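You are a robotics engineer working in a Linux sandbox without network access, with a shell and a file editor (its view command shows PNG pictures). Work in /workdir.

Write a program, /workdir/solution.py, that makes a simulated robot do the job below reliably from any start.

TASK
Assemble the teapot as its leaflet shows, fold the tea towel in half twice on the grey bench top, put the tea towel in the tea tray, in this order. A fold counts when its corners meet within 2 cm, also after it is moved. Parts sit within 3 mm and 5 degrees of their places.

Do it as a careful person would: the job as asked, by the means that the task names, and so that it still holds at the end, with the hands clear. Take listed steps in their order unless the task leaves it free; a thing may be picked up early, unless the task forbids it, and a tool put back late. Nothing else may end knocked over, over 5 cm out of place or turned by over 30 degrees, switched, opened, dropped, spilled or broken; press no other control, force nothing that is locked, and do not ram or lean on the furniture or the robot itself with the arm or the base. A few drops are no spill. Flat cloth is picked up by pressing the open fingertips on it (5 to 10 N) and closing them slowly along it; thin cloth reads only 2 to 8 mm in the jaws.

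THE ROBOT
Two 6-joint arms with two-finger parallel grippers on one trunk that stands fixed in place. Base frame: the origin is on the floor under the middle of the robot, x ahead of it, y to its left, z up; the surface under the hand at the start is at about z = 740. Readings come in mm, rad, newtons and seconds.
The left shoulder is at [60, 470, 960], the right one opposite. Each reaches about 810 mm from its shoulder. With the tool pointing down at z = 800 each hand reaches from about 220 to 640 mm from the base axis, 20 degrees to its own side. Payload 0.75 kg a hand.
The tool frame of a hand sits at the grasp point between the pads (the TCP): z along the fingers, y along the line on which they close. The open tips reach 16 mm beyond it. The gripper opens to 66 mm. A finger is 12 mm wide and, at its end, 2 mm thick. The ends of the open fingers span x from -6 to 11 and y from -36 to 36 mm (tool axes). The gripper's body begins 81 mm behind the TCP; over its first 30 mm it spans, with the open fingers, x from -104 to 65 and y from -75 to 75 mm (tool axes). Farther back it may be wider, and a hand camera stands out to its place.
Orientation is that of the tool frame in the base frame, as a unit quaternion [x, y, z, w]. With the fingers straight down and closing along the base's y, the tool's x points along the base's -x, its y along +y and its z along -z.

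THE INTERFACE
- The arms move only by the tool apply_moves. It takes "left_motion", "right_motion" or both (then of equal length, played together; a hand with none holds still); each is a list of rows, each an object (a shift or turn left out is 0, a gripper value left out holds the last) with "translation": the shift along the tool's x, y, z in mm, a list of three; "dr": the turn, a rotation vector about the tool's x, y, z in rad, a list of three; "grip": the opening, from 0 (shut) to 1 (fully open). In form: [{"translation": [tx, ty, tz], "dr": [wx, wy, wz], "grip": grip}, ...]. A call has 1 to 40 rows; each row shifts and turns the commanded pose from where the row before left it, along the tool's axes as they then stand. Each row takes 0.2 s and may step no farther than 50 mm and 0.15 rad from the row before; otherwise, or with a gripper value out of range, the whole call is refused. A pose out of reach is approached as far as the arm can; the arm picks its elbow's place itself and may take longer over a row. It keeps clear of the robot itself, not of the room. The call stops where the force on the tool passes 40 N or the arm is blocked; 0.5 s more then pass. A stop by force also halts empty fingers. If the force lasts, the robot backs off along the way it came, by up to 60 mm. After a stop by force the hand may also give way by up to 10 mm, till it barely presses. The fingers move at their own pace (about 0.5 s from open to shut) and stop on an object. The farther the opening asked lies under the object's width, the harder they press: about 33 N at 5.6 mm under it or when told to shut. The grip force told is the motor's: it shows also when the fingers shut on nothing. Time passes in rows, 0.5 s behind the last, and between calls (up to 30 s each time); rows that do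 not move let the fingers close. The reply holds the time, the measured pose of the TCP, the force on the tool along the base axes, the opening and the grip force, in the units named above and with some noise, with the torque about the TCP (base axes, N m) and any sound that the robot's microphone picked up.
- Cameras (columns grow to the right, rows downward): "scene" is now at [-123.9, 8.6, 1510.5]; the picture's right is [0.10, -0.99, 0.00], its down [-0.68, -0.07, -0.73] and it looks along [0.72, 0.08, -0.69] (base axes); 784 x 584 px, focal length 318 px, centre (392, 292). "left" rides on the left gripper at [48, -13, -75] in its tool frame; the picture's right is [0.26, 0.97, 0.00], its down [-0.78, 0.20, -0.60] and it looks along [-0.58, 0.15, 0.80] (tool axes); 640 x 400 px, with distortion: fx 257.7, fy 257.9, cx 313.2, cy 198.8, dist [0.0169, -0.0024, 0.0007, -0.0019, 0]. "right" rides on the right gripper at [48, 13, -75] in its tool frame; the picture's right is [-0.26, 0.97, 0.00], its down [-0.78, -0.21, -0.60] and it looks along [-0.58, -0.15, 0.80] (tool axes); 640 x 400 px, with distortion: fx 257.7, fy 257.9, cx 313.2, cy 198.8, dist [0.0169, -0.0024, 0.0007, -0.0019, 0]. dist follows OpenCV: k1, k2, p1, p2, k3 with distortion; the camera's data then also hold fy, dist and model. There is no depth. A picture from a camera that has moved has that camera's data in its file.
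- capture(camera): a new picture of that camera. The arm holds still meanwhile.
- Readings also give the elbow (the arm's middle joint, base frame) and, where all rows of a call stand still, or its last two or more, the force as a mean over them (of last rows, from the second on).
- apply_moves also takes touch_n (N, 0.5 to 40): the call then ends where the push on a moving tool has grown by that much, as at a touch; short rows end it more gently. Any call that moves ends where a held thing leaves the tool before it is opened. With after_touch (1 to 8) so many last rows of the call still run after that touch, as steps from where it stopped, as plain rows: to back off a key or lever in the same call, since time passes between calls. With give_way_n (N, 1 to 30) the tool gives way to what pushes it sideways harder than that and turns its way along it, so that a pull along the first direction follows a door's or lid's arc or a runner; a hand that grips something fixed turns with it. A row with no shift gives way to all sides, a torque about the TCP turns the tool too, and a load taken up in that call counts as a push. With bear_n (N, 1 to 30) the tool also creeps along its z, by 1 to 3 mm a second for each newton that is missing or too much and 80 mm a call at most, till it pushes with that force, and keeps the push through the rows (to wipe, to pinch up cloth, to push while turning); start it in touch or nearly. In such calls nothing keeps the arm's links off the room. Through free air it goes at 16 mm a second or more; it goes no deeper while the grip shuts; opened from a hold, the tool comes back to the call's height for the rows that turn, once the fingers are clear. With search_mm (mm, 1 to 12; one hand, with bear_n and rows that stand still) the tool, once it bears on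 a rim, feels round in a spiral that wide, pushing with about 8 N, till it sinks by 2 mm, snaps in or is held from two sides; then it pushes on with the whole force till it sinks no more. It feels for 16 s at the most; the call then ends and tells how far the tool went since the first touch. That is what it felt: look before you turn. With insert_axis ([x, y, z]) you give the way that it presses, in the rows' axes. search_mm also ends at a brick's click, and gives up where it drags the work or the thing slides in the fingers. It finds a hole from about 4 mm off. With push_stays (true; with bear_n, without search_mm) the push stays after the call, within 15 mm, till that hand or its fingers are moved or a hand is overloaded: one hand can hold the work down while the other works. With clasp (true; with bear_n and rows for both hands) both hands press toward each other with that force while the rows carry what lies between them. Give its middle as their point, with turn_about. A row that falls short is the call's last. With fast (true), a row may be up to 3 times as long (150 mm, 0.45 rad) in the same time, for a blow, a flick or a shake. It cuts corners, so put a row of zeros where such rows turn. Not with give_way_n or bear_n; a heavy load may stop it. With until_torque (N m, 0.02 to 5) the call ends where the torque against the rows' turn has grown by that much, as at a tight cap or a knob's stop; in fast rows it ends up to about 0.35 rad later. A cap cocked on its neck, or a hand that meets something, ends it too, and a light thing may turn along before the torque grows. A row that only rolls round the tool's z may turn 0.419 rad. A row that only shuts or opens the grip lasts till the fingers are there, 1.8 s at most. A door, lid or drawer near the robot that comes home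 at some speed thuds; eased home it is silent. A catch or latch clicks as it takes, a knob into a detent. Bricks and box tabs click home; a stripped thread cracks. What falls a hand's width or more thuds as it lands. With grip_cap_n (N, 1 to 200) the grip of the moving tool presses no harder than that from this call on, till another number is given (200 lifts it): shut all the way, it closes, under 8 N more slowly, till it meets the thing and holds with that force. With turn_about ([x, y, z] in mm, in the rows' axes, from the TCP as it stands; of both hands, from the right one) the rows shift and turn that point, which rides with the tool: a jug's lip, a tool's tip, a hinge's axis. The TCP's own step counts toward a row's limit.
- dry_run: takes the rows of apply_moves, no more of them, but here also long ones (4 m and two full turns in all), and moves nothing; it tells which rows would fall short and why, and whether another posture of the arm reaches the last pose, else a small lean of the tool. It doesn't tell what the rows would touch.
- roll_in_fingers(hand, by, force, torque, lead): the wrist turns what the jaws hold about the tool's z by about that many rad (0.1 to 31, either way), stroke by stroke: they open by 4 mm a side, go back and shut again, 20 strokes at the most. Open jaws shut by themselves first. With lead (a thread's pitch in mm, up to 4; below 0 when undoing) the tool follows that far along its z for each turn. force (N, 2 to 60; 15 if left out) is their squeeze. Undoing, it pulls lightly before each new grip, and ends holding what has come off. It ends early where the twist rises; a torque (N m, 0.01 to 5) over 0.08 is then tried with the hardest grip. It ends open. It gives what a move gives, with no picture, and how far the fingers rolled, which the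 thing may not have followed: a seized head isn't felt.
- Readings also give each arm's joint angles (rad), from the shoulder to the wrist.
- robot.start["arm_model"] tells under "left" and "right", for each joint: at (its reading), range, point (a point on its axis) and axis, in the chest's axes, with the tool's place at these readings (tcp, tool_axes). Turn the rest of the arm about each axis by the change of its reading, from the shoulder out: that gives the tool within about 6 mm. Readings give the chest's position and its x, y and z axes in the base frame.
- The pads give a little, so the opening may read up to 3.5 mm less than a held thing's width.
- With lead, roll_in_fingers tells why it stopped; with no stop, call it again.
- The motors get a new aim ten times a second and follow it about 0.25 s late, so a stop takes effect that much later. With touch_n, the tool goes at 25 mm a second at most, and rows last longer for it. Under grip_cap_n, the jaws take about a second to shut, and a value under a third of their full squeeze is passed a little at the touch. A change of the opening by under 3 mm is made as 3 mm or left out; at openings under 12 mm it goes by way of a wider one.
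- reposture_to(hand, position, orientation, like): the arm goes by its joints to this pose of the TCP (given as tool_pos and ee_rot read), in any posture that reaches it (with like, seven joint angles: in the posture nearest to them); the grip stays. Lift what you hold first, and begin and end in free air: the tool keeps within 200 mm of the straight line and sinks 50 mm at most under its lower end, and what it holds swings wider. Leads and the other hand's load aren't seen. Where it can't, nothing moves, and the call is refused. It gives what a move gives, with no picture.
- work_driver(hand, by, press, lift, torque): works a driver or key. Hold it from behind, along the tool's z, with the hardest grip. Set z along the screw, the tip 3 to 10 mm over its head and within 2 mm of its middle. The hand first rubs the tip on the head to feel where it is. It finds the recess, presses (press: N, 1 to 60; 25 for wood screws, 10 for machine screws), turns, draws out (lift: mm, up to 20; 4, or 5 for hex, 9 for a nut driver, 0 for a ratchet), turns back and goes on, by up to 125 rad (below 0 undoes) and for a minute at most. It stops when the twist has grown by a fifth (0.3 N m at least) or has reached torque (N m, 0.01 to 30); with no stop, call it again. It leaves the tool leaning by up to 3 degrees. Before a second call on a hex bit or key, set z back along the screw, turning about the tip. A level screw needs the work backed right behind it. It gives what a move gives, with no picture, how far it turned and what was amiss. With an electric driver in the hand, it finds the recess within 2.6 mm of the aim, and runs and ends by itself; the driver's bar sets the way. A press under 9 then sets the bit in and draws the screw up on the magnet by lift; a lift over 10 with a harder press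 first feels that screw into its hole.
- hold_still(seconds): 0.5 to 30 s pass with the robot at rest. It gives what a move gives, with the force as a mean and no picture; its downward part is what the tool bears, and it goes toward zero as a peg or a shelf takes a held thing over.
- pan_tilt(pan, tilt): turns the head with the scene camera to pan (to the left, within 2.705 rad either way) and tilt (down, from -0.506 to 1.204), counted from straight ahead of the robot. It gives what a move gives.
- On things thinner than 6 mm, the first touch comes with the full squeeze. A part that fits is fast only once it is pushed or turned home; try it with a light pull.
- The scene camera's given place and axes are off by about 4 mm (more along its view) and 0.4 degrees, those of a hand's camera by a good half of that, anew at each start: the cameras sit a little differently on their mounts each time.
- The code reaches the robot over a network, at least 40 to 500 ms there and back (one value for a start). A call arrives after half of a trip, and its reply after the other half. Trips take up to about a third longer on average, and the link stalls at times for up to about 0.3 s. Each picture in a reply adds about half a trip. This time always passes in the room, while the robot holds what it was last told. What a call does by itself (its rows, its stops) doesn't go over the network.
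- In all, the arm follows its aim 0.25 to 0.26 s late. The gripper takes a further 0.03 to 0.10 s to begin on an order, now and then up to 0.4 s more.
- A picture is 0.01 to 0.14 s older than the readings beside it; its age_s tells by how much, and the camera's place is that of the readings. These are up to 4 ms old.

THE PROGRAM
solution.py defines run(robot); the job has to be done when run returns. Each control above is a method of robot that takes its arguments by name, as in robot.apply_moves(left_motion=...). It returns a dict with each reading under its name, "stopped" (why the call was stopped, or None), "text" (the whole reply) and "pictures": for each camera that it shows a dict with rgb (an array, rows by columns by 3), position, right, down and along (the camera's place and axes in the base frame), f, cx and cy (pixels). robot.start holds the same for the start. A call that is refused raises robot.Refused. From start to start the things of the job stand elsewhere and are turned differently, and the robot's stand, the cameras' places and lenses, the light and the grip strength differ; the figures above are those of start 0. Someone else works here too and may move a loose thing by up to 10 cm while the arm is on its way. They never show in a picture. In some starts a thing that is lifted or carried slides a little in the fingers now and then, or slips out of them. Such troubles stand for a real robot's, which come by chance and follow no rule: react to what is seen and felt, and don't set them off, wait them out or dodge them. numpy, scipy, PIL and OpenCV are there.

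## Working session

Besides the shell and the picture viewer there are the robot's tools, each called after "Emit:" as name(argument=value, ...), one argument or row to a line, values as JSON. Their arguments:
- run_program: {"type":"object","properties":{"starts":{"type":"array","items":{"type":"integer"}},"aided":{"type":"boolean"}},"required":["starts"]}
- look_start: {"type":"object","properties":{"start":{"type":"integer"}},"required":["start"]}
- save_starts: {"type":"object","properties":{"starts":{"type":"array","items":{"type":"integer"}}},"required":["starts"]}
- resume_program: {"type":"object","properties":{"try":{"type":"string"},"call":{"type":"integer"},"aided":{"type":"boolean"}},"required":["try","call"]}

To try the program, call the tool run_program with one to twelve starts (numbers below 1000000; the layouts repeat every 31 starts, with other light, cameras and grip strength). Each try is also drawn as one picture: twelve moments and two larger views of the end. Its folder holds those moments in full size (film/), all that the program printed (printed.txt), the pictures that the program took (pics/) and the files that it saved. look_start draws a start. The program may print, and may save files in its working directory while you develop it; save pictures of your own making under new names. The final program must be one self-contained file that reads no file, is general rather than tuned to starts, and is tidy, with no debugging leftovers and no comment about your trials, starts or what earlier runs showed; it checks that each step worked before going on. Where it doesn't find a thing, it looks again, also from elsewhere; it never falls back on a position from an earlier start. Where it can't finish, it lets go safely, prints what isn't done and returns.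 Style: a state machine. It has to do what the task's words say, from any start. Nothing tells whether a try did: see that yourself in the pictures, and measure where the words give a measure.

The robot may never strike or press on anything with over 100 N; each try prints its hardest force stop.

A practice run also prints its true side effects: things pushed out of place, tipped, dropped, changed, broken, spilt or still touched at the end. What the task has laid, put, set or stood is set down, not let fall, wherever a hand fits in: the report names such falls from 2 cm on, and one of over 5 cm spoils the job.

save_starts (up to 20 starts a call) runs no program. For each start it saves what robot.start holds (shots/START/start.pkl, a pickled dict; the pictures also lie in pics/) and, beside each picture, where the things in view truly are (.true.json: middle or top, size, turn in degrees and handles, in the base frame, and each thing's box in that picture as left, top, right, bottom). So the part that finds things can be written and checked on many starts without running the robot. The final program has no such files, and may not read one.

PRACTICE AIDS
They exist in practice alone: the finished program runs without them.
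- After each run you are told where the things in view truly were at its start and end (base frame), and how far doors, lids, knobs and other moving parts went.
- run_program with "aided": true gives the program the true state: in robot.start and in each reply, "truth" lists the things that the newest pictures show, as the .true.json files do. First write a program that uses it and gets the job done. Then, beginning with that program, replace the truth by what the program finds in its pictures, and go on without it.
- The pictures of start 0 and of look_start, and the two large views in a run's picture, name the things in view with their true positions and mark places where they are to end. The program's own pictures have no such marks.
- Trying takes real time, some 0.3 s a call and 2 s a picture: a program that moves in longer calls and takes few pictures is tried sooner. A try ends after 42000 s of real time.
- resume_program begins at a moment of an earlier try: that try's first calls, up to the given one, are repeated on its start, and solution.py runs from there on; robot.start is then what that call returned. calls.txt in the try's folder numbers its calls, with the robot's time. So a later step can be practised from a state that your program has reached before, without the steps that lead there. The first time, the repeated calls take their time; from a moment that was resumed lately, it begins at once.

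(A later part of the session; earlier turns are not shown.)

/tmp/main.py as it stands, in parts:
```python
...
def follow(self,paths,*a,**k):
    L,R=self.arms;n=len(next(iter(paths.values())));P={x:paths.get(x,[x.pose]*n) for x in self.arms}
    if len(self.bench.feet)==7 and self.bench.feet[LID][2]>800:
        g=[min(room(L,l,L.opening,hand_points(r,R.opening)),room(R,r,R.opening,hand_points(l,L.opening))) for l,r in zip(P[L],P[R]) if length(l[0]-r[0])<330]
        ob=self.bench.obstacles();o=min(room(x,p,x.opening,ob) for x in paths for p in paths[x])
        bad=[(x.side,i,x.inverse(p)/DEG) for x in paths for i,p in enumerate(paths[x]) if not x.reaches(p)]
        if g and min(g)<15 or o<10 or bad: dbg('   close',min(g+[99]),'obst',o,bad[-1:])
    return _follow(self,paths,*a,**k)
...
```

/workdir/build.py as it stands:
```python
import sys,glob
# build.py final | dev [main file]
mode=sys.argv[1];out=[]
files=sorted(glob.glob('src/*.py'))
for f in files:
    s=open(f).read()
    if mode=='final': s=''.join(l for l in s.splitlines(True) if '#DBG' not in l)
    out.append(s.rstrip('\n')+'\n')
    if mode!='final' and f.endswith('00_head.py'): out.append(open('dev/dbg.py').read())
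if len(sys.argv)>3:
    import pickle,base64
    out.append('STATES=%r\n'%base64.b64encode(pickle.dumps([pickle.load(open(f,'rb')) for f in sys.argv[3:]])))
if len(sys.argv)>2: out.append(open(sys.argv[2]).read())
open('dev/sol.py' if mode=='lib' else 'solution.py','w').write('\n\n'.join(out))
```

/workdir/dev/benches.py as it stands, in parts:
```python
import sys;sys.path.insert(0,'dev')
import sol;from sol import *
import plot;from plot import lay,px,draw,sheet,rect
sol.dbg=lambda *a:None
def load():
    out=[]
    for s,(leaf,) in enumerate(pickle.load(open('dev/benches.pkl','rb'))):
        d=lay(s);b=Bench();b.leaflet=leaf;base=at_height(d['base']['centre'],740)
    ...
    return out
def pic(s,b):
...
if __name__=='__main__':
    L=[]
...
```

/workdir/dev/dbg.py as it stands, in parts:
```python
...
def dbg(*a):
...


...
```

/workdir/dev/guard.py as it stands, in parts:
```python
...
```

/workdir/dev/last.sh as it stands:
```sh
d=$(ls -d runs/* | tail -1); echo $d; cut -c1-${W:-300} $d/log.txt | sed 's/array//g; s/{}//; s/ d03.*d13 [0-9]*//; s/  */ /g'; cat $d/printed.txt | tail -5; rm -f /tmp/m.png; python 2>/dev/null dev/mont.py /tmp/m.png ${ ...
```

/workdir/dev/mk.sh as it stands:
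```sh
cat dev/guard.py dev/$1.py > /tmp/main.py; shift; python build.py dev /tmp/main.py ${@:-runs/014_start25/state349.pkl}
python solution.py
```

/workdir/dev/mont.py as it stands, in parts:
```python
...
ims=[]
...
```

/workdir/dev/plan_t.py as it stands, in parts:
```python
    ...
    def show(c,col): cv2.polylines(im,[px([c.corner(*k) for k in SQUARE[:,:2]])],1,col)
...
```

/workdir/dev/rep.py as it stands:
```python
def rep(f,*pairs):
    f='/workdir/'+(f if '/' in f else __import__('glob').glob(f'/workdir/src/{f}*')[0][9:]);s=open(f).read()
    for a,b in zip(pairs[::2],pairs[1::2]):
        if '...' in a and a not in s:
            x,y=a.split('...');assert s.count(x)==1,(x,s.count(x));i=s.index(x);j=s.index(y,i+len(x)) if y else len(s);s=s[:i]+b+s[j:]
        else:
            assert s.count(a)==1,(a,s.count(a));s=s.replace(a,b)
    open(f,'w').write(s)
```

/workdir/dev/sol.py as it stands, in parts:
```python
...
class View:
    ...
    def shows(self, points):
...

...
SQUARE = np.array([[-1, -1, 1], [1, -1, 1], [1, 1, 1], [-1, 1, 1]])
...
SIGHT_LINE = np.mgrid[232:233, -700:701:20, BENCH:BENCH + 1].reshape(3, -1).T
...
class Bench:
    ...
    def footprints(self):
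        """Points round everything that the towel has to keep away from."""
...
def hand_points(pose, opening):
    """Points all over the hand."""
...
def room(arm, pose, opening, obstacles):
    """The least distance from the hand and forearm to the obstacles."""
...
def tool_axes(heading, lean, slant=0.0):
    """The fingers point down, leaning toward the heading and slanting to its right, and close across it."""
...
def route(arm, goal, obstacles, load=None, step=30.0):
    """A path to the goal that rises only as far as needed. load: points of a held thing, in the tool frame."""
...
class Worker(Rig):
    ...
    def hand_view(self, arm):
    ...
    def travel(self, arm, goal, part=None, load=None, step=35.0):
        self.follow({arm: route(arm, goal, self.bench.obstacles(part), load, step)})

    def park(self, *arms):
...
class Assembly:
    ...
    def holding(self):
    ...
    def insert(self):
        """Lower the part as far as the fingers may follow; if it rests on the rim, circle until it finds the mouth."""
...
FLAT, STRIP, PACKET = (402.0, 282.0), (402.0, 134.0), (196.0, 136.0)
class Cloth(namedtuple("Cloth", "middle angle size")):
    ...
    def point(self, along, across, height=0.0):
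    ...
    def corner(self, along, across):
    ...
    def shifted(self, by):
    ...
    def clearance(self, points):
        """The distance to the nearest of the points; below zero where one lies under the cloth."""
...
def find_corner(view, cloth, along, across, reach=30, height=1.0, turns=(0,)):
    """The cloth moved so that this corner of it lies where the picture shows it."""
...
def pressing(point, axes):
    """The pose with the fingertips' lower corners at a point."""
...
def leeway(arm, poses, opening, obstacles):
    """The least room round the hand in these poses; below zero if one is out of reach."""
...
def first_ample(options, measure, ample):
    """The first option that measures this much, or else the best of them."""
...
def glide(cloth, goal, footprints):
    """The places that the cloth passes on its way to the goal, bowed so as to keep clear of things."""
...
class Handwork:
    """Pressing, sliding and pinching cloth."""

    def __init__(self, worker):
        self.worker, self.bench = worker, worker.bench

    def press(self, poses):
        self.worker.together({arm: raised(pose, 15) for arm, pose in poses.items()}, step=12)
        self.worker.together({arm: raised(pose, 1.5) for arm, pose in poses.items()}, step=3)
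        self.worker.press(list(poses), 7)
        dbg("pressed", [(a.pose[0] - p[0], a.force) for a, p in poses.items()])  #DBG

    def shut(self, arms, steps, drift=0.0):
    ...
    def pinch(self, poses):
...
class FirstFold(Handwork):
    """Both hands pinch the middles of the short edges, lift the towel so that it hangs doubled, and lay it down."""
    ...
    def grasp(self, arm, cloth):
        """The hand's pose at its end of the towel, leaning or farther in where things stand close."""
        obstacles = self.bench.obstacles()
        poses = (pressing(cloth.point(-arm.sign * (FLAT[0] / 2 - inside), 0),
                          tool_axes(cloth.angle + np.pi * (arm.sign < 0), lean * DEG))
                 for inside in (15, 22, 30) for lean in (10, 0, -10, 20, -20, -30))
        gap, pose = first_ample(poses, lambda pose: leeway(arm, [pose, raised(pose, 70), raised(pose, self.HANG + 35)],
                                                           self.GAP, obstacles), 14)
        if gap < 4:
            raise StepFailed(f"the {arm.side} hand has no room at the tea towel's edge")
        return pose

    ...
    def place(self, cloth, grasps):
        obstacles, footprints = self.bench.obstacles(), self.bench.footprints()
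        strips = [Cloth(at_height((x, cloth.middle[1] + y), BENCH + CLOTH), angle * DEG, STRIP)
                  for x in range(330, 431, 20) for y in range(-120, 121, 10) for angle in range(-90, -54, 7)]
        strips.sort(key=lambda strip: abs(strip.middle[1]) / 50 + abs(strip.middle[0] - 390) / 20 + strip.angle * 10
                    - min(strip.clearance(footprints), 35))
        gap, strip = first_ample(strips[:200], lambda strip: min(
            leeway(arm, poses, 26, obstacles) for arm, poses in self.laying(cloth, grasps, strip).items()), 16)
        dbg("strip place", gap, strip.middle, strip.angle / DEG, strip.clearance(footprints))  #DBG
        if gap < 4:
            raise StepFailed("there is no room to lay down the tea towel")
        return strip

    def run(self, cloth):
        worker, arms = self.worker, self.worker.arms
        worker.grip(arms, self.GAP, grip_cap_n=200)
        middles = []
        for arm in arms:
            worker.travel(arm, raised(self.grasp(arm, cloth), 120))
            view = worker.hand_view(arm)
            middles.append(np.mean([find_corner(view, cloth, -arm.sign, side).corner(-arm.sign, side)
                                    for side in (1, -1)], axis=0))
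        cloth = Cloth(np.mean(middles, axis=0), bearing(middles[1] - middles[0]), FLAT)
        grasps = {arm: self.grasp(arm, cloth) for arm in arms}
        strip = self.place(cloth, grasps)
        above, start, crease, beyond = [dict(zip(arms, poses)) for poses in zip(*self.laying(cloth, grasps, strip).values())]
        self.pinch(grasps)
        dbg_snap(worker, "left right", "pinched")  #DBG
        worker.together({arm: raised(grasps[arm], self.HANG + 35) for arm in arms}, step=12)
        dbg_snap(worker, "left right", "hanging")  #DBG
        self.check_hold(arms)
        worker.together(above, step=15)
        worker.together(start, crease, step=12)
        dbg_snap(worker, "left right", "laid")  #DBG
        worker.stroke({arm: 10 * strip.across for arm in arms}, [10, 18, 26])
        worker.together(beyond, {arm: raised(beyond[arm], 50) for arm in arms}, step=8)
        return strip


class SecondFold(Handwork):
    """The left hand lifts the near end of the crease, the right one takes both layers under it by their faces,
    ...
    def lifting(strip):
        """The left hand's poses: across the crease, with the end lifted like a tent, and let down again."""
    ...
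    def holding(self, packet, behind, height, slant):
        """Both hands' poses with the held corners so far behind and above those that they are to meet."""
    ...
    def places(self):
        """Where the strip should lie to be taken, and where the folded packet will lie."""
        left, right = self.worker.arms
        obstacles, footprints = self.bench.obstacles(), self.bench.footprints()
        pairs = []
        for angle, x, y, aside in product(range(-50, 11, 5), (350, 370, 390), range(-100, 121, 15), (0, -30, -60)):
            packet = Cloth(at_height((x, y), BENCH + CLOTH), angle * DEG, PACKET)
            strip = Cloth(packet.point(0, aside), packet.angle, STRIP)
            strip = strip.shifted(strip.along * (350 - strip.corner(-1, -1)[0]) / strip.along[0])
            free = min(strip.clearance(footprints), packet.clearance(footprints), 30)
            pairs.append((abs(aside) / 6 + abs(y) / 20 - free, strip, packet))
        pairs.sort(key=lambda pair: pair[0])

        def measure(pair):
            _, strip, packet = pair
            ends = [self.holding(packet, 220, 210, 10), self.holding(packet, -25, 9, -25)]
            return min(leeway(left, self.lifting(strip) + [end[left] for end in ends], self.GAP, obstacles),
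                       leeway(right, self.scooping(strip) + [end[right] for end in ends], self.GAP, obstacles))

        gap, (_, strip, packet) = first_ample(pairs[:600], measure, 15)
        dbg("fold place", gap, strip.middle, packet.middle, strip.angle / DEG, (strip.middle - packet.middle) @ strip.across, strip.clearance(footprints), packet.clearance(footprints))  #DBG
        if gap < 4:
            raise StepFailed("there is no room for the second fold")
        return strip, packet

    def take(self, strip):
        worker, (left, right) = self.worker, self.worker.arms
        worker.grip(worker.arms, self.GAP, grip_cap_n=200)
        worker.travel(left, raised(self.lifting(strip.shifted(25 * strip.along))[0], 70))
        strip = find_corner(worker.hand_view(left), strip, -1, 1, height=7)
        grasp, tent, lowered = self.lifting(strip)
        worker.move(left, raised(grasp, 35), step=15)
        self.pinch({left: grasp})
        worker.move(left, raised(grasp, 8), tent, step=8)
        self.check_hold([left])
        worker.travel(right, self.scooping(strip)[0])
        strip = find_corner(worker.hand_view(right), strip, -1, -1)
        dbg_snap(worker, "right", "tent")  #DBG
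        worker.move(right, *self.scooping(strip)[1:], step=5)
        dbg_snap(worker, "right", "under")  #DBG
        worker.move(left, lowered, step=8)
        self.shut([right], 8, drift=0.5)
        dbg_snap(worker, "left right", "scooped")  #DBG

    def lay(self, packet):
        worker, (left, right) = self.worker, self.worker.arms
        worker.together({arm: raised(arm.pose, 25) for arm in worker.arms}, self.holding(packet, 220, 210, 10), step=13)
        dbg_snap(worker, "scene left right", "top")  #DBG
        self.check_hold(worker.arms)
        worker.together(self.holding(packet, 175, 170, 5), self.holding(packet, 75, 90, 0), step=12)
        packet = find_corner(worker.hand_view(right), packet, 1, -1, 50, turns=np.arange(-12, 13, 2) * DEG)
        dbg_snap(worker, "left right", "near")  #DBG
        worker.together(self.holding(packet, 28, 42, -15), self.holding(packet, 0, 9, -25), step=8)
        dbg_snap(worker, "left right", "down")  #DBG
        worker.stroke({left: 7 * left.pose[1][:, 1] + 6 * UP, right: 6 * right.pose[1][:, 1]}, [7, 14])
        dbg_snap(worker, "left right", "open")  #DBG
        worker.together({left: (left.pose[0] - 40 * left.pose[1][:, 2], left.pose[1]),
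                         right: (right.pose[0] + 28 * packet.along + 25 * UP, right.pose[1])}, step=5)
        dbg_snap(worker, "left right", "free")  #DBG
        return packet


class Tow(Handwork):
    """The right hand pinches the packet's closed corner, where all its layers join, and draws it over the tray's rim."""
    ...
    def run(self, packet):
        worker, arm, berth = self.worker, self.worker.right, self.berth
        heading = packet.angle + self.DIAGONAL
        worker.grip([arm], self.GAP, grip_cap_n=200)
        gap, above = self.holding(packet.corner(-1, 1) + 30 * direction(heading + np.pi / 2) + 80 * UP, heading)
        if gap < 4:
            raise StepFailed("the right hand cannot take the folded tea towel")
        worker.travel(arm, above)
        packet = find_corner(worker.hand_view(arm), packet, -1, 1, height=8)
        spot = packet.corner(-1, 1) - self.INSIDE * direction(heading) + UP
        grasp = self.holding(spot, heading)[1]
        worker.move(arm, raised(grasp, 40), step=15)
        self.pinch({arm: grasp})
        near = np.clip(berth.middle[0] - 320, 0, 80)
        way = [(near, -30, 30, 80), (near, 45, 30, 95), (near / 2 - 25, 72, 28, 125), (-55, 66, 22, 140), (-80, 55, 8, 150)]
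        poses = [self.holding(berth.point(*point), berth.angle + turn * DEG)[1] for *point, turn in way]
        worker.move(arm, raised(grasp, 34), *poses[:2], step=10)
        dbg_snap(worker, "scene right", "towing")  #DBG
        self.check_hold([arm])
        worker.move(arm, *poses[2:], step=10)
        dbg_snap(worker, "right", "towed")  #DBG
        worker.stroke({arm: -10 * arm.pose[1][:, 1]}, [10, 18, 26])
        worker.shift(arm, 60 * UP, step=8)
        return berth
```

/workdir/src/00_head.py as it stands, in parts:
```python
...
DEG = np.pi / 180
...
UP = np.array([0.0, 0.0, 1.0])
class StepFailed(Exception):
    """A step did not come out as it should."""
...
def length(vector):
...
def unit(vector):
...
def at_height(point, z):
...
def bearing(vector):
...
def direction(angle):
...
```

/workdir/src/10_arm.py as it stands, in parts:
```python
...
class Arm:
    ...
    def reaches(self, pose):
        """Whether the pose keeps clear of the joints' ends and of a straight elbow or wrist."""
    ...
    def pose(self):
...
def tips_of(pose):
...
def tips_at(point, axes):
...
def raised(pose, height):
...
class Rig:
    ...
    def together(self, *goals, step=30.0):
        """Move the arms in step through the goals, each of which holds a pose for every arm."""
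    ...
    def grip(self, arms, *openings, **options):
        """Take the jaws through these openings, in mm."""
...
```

View /tmp/m.png

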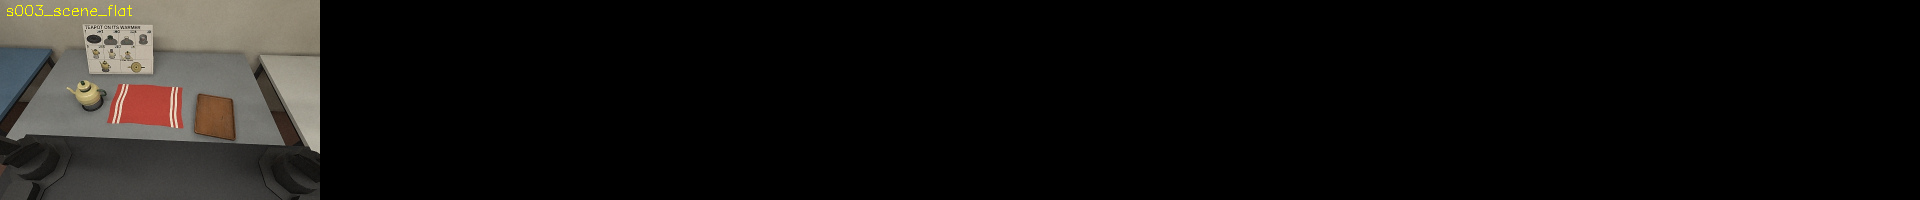

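```bash
cd /workdir && ls runs/046_start25/pics; cp runs/046_start25/pics/$(ls runs/046_start25/pics | grep left.png | tail -1) /tmp/m.png; cat dev/vw.py
```

```text
396_scene.json
396_scene.png
397_scene.json
397_scene.png
400_left.json
400_left.png
import sys,pickle,glob;sys.path.insert(0,'/workdir/dev')
from sol import *
def load(run):
    out=[]
    with open(f'/workdir/runs/{run}/views.pkl','rb') as f:
        while True:
            try: out.append(pickle.load(f))
            except EOFError: return out
def mk(e):
    a=Arm(e['side']);a.joints=e['q'];a.opening=e['w'];a.offset=e['offset'];a.mount=e['mount'];a.stand=e.get('stand',a.stand);a.shoulder=e.get('shoulder',a.shoulder);return View(e['pic'],a)
def sheet(ims,cols,out='/tmp/m.png'):
    while len(ims)%cols: ims.append(ims[0]*0)
    cv2.imwrite(out,np.vstack([np.hstack(ims[i:i+cols]) for i in range(0,len(ims),cols)]))
if __name__=='__main__':
    ims=[]
    for a in sys.argv[3:]:
        run,ns=a.split(':')
        for e in load(run):
            if str(e['n']) in ns.split(',') or e['tag'] in ns.split(','):
                im=cv2.resize(e['pic']['rgb'][::-1,::-1,::-1],None,fx=float(sys.argv[2]),fy=float(sys.argv[2]),interpolation=cv2.INTER_AREA);cv2.putText(im,f"{run[9:]}:{e['n']}",(5,15),0,.5,(0,255,255));ims.append(im)
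    sheet(ims,int(sys.argv[1]))
```

View /tmp/m.png

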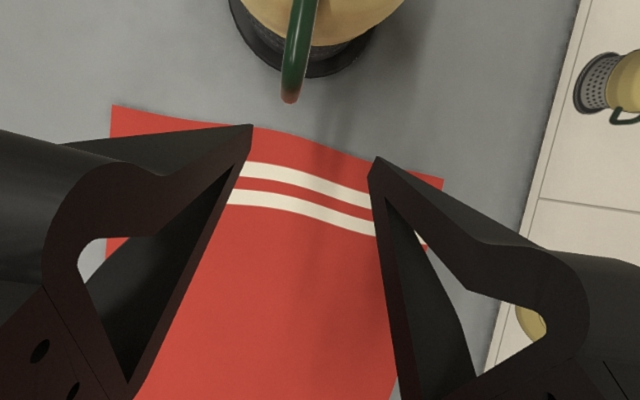

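```bash
cd /workdir && python - <<'EOF'
import sys;sys.path.insert(0,'dev')
from rep import rep
rep('82','''    def press(self, poses):''','''    def look_at(self, arm, pose, points):
        """A picture from near this pose, taken where the fingers do not hide the points."""
        view, obstacles = self.worker.hand_view(arm), self.bench.obstacles()
        points = np.concatenate([point + SQUARE * [size, size, 0] for point in points for size in (10, 30)])
        ahead = unit(at_height(-pose[1][:, 0], 0))

        def shown(pose):
            share = view.shows(view.tool[0] + (points - pose[0]) @ pose[1] @ view.tool[1].T).mean()
            return share + min(leeway(arm, [pose], arm.opening, obstacles) / 15 - 1, 0)

        poses = ((pose[0] + far * ahead + high * UP, pose[1]) for high in (0, 40) for far in (0, 25, 50, 75, -25))
        self.worker.travel(arm, first_ample(poses, shown, 1)[1])
        return self.worker.hand_view(arm)

    def press(self, poses):''')
rep('85','''            worker.travel(arm, raised(self.grasp(arm, cloth), 120))
            view = worker.hand_view(arm)
''','''            view = self.look_at(arm, raised(self.grasp(arm, cloth), 120), [cloth.corner(-arm.sign, side) for side in (1, -1)])
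''','''        worker.travel(left, raised(self.lifting(strip.shifted(25 * strip.along))[0], 70))
        strip = find_corner(worker.hand_view(left), strip, -1, 1, height=7)
''','''        view = self.look_at(left, raised(self.lifting(strip)[0], 70), [strip.corner(-1, 1)])
        strip = find_corner(view, strip, -1, 1, height=7)
''','''packet.corner(-1, 1) + 30 * direction(heading + np.pi / 2) + 80 * UP''','packet.corner(-1, 1) + 70 * UP',
'''        worker.travel(arm, above)
        packet = find_corner(worker.hand_view(arm), packet''','''        packet = find_corner(self.look_at(arm, above, [packet.corner(-1, 1)]), packet''',
'''        self.pinch(grasps)
''','''        worker.together({arm: raised(grasps[arm], 60) for arm in arms}, step=20)
        self.pinch(grasps)
''')
EOF
sh dev/mk.sh f1
```

```text
(no output)
```

Emit:
resume_program(
  try="014_start25",
  call=348,
  aided=true,
)

```text
start 25: the program crashed; ended at 832 s after 81 calls; force stops 0; side effects: none; picture: runs/047_start25/film.png
truly, at the start (base frame, mm): teapot warmer base middle [428.0, 413.0, 746.0], turned -87.0 degrees; candle dish middle [589.0, -254.0, 746.0], turned -119.0 degrees; tealight middle [590.0, -155.0, 748.0], turned 68.0 degrees; warmer ring middle [579.0, 463.0, 762.0], turned 78.0 degrees; enamel teapot middle [278.0, 435.0, 786.0], turned -85.0 degrees; tea strainer middle [454.0, 564.0, 773.0], turned -144.0 degrees; teapot lid middle [713.0, -420.0, 756.0], turned 56.0 degrees; tea towel middle [439.0, 104.0, 741.0], its own corners [[289.0, -99.0, 741.0], [570.0, -104.0, 741.0], [582.0, 299.0, 741.0], [301.0, 303.0, 743.0]], 100% lying open; grey bench top top [550.0, 100.0, 740.0], turned -90.0 degrees; tray top [373.0, -267.0, 746.0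], turned -100.0 degrees; teapot leaflet middle [766.0, 300.0, 873.0], turned -88.0 degrees
truly, at the end (base frame, mm): teapot warmer base middle [428.0, 413.0, 746.0], turned -87.0 degrees; warmer ring middle [427.0, 413.0, 768.0], turned 71.0 degrees; enamel teapot middle [428.0, 414.0, 831.0], turned -90.0 degrees; tea strainer middle [428.0, 414.0, 855.0], turned 149.0 degrees; teapot lid middle [429.0, 414.0, 897.0], turned 152.0 degrees; tea towel middle [570.0, -30.0, 748.0], its own corners [[703.0, -97.0, 746.0], [689.0, -96.0, 744.0], [509.0, -172.0, 741.0], [518.0, -171.0, 745.0]], 41% lying open; grey bench top top [550.0, 100.0, 740.0], turned -90.0 degrees; tray top [373.0, -267.0, 746.0], turned -100.0 degrees; tea tray middle [373.0, -267.0, 749.0], turned -100.0 degrees
Traceback (most recent call last):
  File "solution.py", line 1766, in run
    f=SecondFold(w);goal,pk=f.places();c=bring(w,c,goal);f.take(c);dbg_state(w);c=see(w,f.lay(pk).angle,PACKET,'packet')
                                                         ~~~~~~^^^
  File "solution.py", line 1657, in take
    strip = find_corner(view, strip, -1, 1, height=7)
  File "solution.py", line 1416, in find_corner
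    raise StepFailed("a corner of the tea towel is not where it was")
<run_path>.StepFailed: a corner of the tea towel is not where it was
```

```bash
cd /workdir; W=330 sh dev/last.sh 6 0.5
```

```text
runs/047_start25
[2 650] SEE [437.2 102.3 741. ] -92.17 [407.5 288.8] 0.93
[3 650] flat TRUE [[289, -97, 741], [570, -104, 741], [582, 297, 741], [302, 301, 744]] top 744.0 open 1.0 d01 281 d23 280 []
[7 658] corner -1 1 0.87 [583.7 298.9 741. ] moved [-2. 1.1] 0.00 true-seen [[2.0, -1.6, 0.0]]
[7 658] corner -1 -1 0.86 [301.7 304.6 741. ] moved [-2.1 -3.9] 0.00 true-seen [[3.6, 0.4, 3.0]]
[10 664] corner 1 1 0.91 [ 570.5 -102.8 741. ] moved [0. 1.] 0.00 true-seen [[1.2, -0.4, 0.0]]
[10 664] corner 1 -1 0.78 [287.6 -94.1 741. ] moved [-1. -1.] 0.00 true-seen [[2.8, 1.5, 0.0]]
[10 664] strip place 36.09 [390. 81.6 741. ] -90.00 35.38
[15 674] pressed [(([1.5, 0.6, 0.3]), ([-3.9, 2.2, 7.3])), (([-0.6, 1.4, -0.3]), ([-1.1, -0.6, 7. ]))]
[17 680] shut [2.1, 2.1] TRUE [[312, -103, 742], [549, -106, 741], [565, 297, 741], [324, 300, 744]] top 758.0 open 0.91 d01 237 d23 241 
[19 680] pinched TRUE [[312, -103, 742], [549, -106, 741], [565, 297, 741], [324, 300, 744]] top 758.0 open 0.91 d01 237 d23 241 [(([445.3, 285.7, 744.3]), 2.1), (([429.8, -83.5, 742. ]), 2.1)]
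[22 684] hanging TRUE [[424, -104, 760], [430, -98, 758], [444, 304, 766], [436, 298, 763]] top 904.0 open 0.09 d01 9 d23 10 [(([439.8, 289.5, 890. ]), 2.1), (([424.7, -85.3, 883.6]), 2.1)]
[26 693] laid TRUE [[324, -125, 743], [328, -119, 741], [328, 284, 741], [320, 278, 745]] top 767.0 open 0.51 d01 7 d23 11 [(([444.2, 270.2, 750.9]), 2.1), (([ 443.4, -102.4, 751. ]), 2.1)]
[32 713] SEE [391.5 83. 741. ] -89.70 [413.3 151.2] 0.91
[33 713] strip TRUE [[324, -125, 743], [328, -119, 741], [328, 284, 741], [320, 278, 745]] top 755.0 open 0.53 d01 7 d23 11 []
[33 713] fold place 17.76 [561.5 -61.3 741. ] [370. -10. 741.] -15.00 0.00 66.61 27.50
[33 713] slide left 10 10 [561.5 -61.3 741. ] -15.00 [36.9 31.8 27.6 25.6 33.1 64.8 84.2 90.6 84.3 66.6]
[41 737] pressed [(([ 1.1, -2.5, 0.3]), ([-4.2, 3. , 10.4]))]
[42 744] slid [-4.7 6. 4.4] [ 4.5 -0. 0.1]
[44 747] close 99 obst 119.29 [('left', 3, ([-50. , 61.6, 24.2, 3.3, 70.9, -7.5]))]
[46 753] SEE [458.2 -71.3 741. ] -110.56 [218.6 218.2] 0.80
[47 753] slid TRUE [[384, -160, 746], [388, -149, 745], [353, -61, 741], [357, -70, 745]] top 794.0 open 0.36 d01 12 d23 11 []
[47 753] slide left 12 13 [561.5 -61.3 741. ] -15.00 [-66.3 -58.7 -29.1 -9.9 37.3 35.6 26.1 23. 27.5 39.5 58.2 81.8 66.6]
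[57 778] pressed [(([ 3.4, -4.2, 0.2]), ([-4. , 4. , 9.4]))]
[59 788] slid [-2.4 5.5 9.2] [9. 4.6 0.1]
[63 798] SEE [587.6 -31. 741. ] -22.04 [229.6 219.9] 0.71
[64 798] slid TRUE [[688, -105, 746], [675, -101, 746], [559, -137, 741], [568, -135, 745]] top 784.0 open 0.38 d01 14 d23 10 []
[64 798] slide right 3 3 [561.5 -61.3 741. ] -15.00 [78.9 85.5 66.6]
[71 813] pressed [(([ 3.8, 3.8, -0.6]), ([-3.1, -2.3, 9.1]))]
[72 815] slid [4.3 4.3 4.9] [ 3. 1.2 -0.1]
[76 824] SEE [561.8 -38.7 741. ] 22.89 [337.9 204.1] 0.57
[77 824] slid TRUE [[703, -97, 746], [689, -96, 744], [509, -172, 741], [518, -171, 745]] top 779.0 open 0.41 d01 14 d23 10 []
[79 826] close 99 obst 84.26 [('left', 22, ([-64.6, 77.4, 11.4, 10. , 90.2, -87.4]))]
[81 832] corner -1 1 0.46 [389.9 -71.1 741. ] moved [ 39.3 -16. ] 0.00 true-seen []
  File "solution.py", line 1657, in take
    strip = find_corner(view, strip, -1, 1, height=7)
  File "solution.py", line 1416, in find_corner
    raise StepFailed("a corner of the tea towel is not where it was")
<run_path>.StepFailed: a corner of the tea towel is not where it was
```

View /tmp/m.png

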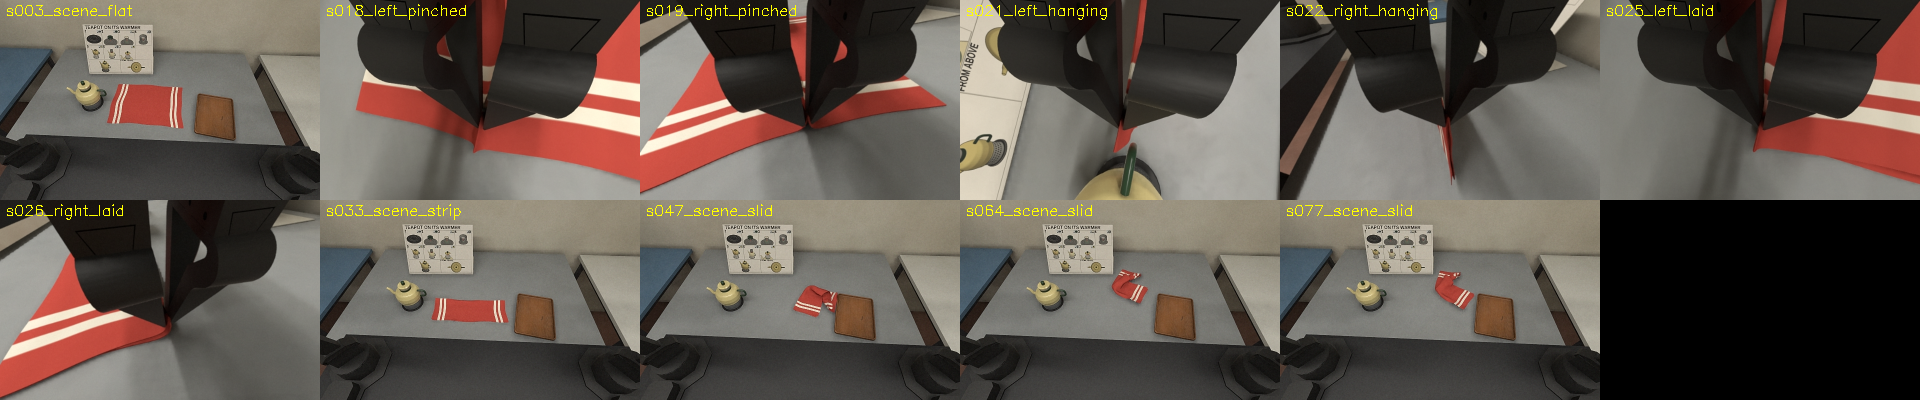

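```bash
cd /workdir && python - <<'EOF'
import sys;sys.path.insert(0,'dev')
from rep import rep
rep('82','''    def slide(self, cloth, goal):...''','''    def stroke_on(self, arm, places, spots):
        """The poses in which a hand presses on one spot of the cloth and goes with it as far as it can."""
        obstacles, halfway = self.bench.obstacles(), places[len(places) // 2]

        def poses(spot, turn):
            lean = 0
            for place in places:
                heading = bearing(halfway.point(spot, 0) - arm.shoulder) + turn * DEG + place.angle - halfway.angle
                for lean in range(lean, 46, 5):
                    pose = pressing(place.point(spot, 0), tool_axes(heading, lean * DEG))
                    if arm.reaches(raised(pose, 50)) and leeway(arm, [pose], self.SPREAD, obstacles) > 15:
                        yield pose
                        break
                else:
                    return

        return first_ample((list(poses(spot, turn)) for spot in spots for turn in sorted(range(-105, 106, 15), key=abs)),
                           len, len(places))[1]

    def strokes(self, cloth, goal):
        """Each hand's poses for sliding the cloth. The strip would kink under one hand, the open towel is pulled."""
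        left, right = arms = self.worker.arms
        places = glide(cloth, goal, self.bench.footprints())
        if cloth.size == STRIP:
            pairs = zip(self.stroke_on(left, places, (-120, -150, -90)), self.stroke_on(right, places, (110, 90, 70)))
            apart = takewhile(lambda pair: room(left, pair[0], self.SPREAD, hand_points(pair[1], self.SPREAD)) > 12, pairs)
            strokes = dict(zip(arms, zip(*apart)))
        else:
            lead = np.sign((goal.middle - cloth.middle) @ cloth.along)
            spots = (130 * lead, 90 * lead, 50 * lead) if cloth.size == FLAT else (0, -30, 30)
            strokes = dict([max(((arm, self.stroke_on(arm, places, spots)) for arm in arms[::-1]), key=lambda each: len(each[1]))])
        dbg("slide", [(a.side, len(p)) for a, p in strokes.items()], len(places), goal.middle, goal.angle / DEG, min([p.clearance(self.bench.footprints()) for p in places[1:]]))  #DBG
        if not strokes or min(map(len, strokes.values())) < 2:
            raise StepFailed("no hand can slide the tea towel")
        return strokes, places[min(map(len, strokes.values())) - 1]

    def slide(self, cloth, goal):
        """Push the cloth toward the goal under open fingertips, as far as one stroke goes; returns where that is."""
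        worker = self.worker
        strokes, reached = self.strokes(cloth, goal)
        worker.grip(list(strokes), self.SPREAD)
        for arm, poses in strokes.items():
            worker.travel(arm, raised(poses[0], 45))
        self.press({arm: poses[0] for arm, poses in strokes.items()})
        paths = [[raised(pose, arm.pose[0][2] - poses[0][0][2]) for pose in poses[1:]] for arm, poses in strokes.items()]
        worker.together(*(dict(zip(strokes, poses)) for poses in zip(*paths)), step=10)
        dbg("slid", [(a.force, a.pose[0] - p[-1][0]) for a, p in strokes.items()])  #DBG
        worker.together({arm: raised(arm.pose, 50) for arm in strokes}, step=12)
        return reached
''','''    """Pressing, sliding and pinching cloth."""
''','''    """Pressing, sliding and pinching cloth."""

    SPREAD = 60
''')
rep('85','for lean in (10, 0, -10, 20, -20, -30))','for lean in ((-15, -25, -5, 5, 15) if arm.sign > 0 else (0, -10, 10, -20, 20)))',
'+ strip.angle * 10','- strip.angle * 20',
'''        return {self.worker.left: tips_at(...                self.worker.right: tips''','''        lifts = (tips_at(spot + self.SPAN * packet.across + 8 * UP, tool_axes(packet.angle, lean * DEG, 36 * DEG))
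                 for lean in range(-5, 31, 5))
        return {self.worker.left: first_ample(lifts, self.worker.left.reaches, True)[1],
''','self.holding(packet, 220, 210, 10), self.holding(packet, -25','self.holding(packet, 220, 210, -15), self.holding(packet, -25',
'self.holding(packet, 220, 210, 10), step','self.holding(packet, 220, 210, -15), step',
'self.holding(packet, 175, 170, 5), self.holding(packet, 75, 90, 0)','self.holding(packet, 175, 170, -15), self.holding(packet, 70, 85, -5)',
'(350, 370, 390)','(370, 390, 410)')
rep('70','''        self.follow({arm: route(arm, goal, self.bench.obstacles(part), load, step)})
''','''        others = [hand_points(other.pose, other.opening) for other in self.arms if other is not arm]
        self.follow({arm: route(arm, goal, np.concatenate([self.bench.obstacles(part), *others]), load, step)})
''')
rep('dev/plan_t.py','''    try:
        f=FirstFold...    print(s''','''    try:
        f=FirstFold(w);fp=b.footprints()[len(SIGHT_LINE):]
        if flat.clearance(fp)<10:
            goal=max((flat.shifted([x,y]) for x in range(-40,41,10) for y in range(-50,51,5)),key=lambda c:min(c.clearance(fp),22)-length(c.middle-flat.middle)/10);flat=f.strokes(flat,goal)[1]
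        g={a:f.grasp(a,flat) for a in w.arms};out.append(str([(round(201-abs((tips_of(p)-flat.middle)@flat.along)),round(np.arcsin(-p[1][2,0])/DEG)) for p in g.values()])+f' {flat.clearance(fp):.0f}')
        s0=f.place(flat,g);show(s0,(0,200,200))
        st,pk=SecondFold(w).places();show(st,(255,0,0));show(pk,(0,0,0));f.strokes(s0,st)
        tp=Tow(w).place();show(tp,(0,200,0));f.strokes(pk,tp)
    except StepFailed as e: out.append(str(e).upper())
''')
EOF
python build.py lib && python dev/plan_t.py | sed "s/place //g; s/[',.]//g; s/  */ /g; s/left/L/g; s/right/R/g"
```

```text
0 [(15 -15) (15 0)] 31 strip 38 [350 126] -90 35 fold 18 [562 -20] [370 50] -20 0 19 23 slide [] 12 [562 -20] -20 19 NO HAND CAN SLIDE THE TEA TOWEL 11s
1 [(15 -15) (15 0)] 73 strip 46 [370 106] -90 36 fold 21 [560 -65] [410 5] -25 0 33 47 slide [(L 12) (R 12)] 12 [560 -65] -25 27 slide [(R 17)] 17 [355 22] 110 28 06s
2 [(15 -15) (15 0)] 31 strip 21 [390 40] -90 32 fold 22 [558 -80] [410 5] -30 -0 52 59 slide [(L 10) (R 10)] 10 [558 -80] -30 30 slide [(R 18)] 18 [381 -39] 112 39 05s
3 slide [(R 2)] 2 [408 -53] -95 19 [(15 -15) (15 0)] 22 strip 16 [370 -33] -90 38 fold 20 [553 -65] [410 35] -35 -0 30 59 slide [(L 9) (R 9)] 9 [553 -65] -35 25 slide [(R 19)] 19 [ 349 -122] 113 16 07s
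4 [(15 -15) (15 0)] 41 strip 17 [ 330 -106] -90 31 fold -100 [ 540 -145] [390 5] -45 0 51 31 THERE IS NO ROOM FOR THE SECOND FOLD 22s
5 slide [(R 2)] 2 [404 1] -88 6 [(15 -15) (15 0)] 6 strip 7 [330 11] -90 23 fold 22 [558 -80] [410 5] -30 -0 -23 59 slide [(L 11) (R 11)] 11 [558 -80] -30 -23 slide [(R 18)] 18 [348 -58] 114 15 22s
6 slide [(R 2)] 2 [360 44] -93 -22 [(15 -25) (15 0)] 25 strip 34 [390 34] -90 28 fold 22 [558 -80] [410 5] -30 -0 62 59 slide [(L 10) (R 10)] 10 [558 -80] -30 22 slide [(R 18)] 18 [348 -39] 112 18 04s
7 slide [(R 2)] 2 [452 54] -84 13 [(15 -25) (15 0)] 13 strip 16 [330 64] -90 31 fold 22 [558 -80] [410 5] -30 -0 31 59 slide [(L 12) (R 12)] 12 [558 -80] -30 23 slide [(R 19)] 19 [362 -21] -236 19 05s
8 [(15 -15) (15 0)] 25 strip 28 [390 -4] -76 37 fold 22 [558 -80] [410 5] -30 -0 106 59 slide [(L 9) (R 9)] 9 [558 -80] -30 27 slide [(R 19)] 19 [353 -96] -243 16 05s
9 [(15 -15) (15 0)] 55 strip 46 [410 -64] -69 43 fold 22 [558 -80] [410 5] -30 -0 37 59 slide [(L 7) (R 7)] 7 [558 -80] -30 37 slide [(R 18)] 18 [ 382 -168] 109 39 06s
10 [(15 -15) (15 0)] 25 strip 20 [390 -4] -90 20 fold 22 [558 -80] [410 5] -30 -0 74 59 slide [(L 9) (R 9)] 9 [558 -80] -30 21 slide [(R 18)] 18 [353 -69] 115 20 06s
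11 [(15 -15) (15 10)] 34 strip 35 [330 196] -90 31 fold 17 [560 -9] [370 80] -25 0 10 20 slide [(L 8) (R 8)] 14 [560 -9] -25 10 slide [(L 18)] 18 [355 109] 113 23 15s
12 slide [(R 2)] 2 [432 62] -91 23 [(15 -25) (15 0)] 23 strip 20 [350 72] -90 39 fold 22 [558 -80] [410 5] -30 -0 34 59 slide [(L 12) (R 12)] 12 [558 -80] -30 27 slide [(R 19)] 19 [362 -15] -242 24 05s
13 [(15 -15) (15 0)] 34 strip 20 [390 48] -83 38 fold 21 [560 -89] [390 -10] -25 -0 29 42 slide [(L 10) (R 10)] 10 [560 -89] -25 20 slide [(R 17)] 17 [375 -42] 112 33 05s
14 [(15 -15) (15 0)] 22 strip 27 [390 -4] -76 45 fold 22 [558 -80] [410 5] -30 -0 39 59 slide [(L 9) (R 9)] 9 [558 -80] -30 37 slide [(R 18)] 18 [ 396 -120] 114 39 06s
15 slide [(R 2)] 2 [382 62] -91 4 [(15 -25) (15 0)] 20 strip 25 [330 62] -90 29 fold 22 [558 -80] [410 5] -30 -0 52 59 slide [(L 12) (R 12)] 12 [558 -80] -30 12 slide [(R 19)] 19 [355 -16] -239 15 04s
16 [(15 -15) (15 0)] 13 strip 22 [390 -6] -76 39 fold 22 [558 -80] [410 5] -30 -0 34 59 slide [(L 9) (R 9)] 9 [558 -80] -30 33 slide [(R 17)] 17 [341 -93] 107 16 05s
17 [(15 -15) (15 0)] 13 strip 39 [390 56] -83 36 fold 22 [558 -80] [410 5] -30 -0 34 59 slide [(L 10) (R 10)] 10 [558 -80] -30 25 slide [(R 19)] 19 [364 -28] -239 23 05s
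18 [(15 -15) (15 0)] 37 strip 22 [390 7] -90 41 fold 22 [558 -80] [410 5] -30 -0 103 59 slide [(L 9) (R 9)] 9 [558 -80] -30 25 slide [(R 18)] 18 [358 -80] 111 28 06s
19 slide [(R 2)] 2 [432 -38] -91 19 [(15 -25) (15 0)] 19 strip 17 [410 -58] -69 23 fold 20 [558 -80] [410 5] -30 -0 9 59 slide [(L 7) (R 7)] 7 [558 -80] -30 9 slide [(R 16)] 16 [ 466 -145] 96 39 23s
20 [(15 -15) (15 0)] 14 strip 19 [390 -11] -90 34 fold 22 [558 -80] [410 5] -30 -0 81 59 slide [(L 9) (R 9)] 9 [558 -80] -30 31 slide [(R 18)] 18 [351 -90] 115 18 05s
21 [(15 -15) (15 0)] 20 strip 36 [370 124] -90 44 fold 20 [562 -28] [390 35] -20 0 32 43 slide [(L 6) (R 6)] 11 [562 -28] -20 31 slide [(R 19)] 19 [368 22] -231 22 07s
22 [(15 -15) (15 0)] 16 strip 17 [390 -26] -76 45 fold 24 [553 -65] [410 35] -35 -0 -2 59 slide [(L 8) (R 8)] 8 [553 -65] -35 -2 slide [(R 20)] 20 [ 360 -143] -233 16 22s
23 [(15 -15) (15 0)] 34 strip 19 [390 -6] -76 45 fold 22 [558 -80] [410 5] -30 -0 36 59 slide [(L 9) (R 9)] 9 [558 -80] -30 36 slide [(R 18)] 18 [ 357 -136] 114 24 06s
24 [(15 -15) (15 0)] 60 strip 62 [390 20] -76 43 fold 22 [558 -80] [410 5] -30 -0 78 59 slide [(L 9) (R 9)] 9 [558 -80] -30 28 slide [(R 18)] 18 [372 -77] 115 37 05s
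25 [(15 -15) (15 0)] 50 strip 42 [390 90] -90 44 fold 22 [558 -80] [410 5] -30 -0 47 59 slide [(L 11) (R 11)] 11 [558 -80] -30 26 slide [(R 17)] 17 [389 -8] 105 39 05s
26 [(15 -15) (15 0)] 42 strip 40 [390 64] -83 38 fold 22 [558 -80] [410 5] -30 -0 53 59 slide [(L 10) (R 10)] 10 [558 -80] -30 26 slide [(R 19)] 19 [364 -26] -236 21 05s
27 slide [(R 3)] 3 [444 -33] -91 22 [(15 -25) (15 0)] 22 strip 24 [350 -23] -90 39 fold 22 [558 -80] [410 5] -30 -0 50 59 slide [(L 10) (R 10)] 10 [558 -80] -30 28 slide [(R 19)] 19 [ 382 -108] -243 39 07s
28 slide [(R 2)] 2 [396 112] -91 16 [(15 -25) (15 0)] 16 strip 21 [330 112] -90 25 fold 26 [553 -50] [410 50] -35 -0 33 45 slide [(L 13) (R 13)] 13 [553 -50] -35 10 slide [(L 20)] 20 [364 38] -236 21 07s
29 [(15 -15) (15 0)] 24 strip 16 [390 -8] -90 39 fold 22 [558 -80] [410 5] -30 -0 48 59 slide [(L 9) (R 9)] 9 [558 -80] -30 30 slide [(R 18)] 18 [ 347 -106] 109 20 07s
30 [(15 -15) (15 0)] 52 strip 20 [390 -6] -76 45 fold 22 [558 -80] [410 5] -30 -0 57 59 slide [(L 9) (R 9)] 9 [558 -80] -30 49 slide [(R 19)] 19 [ 356 -146] -242 21 07s
```

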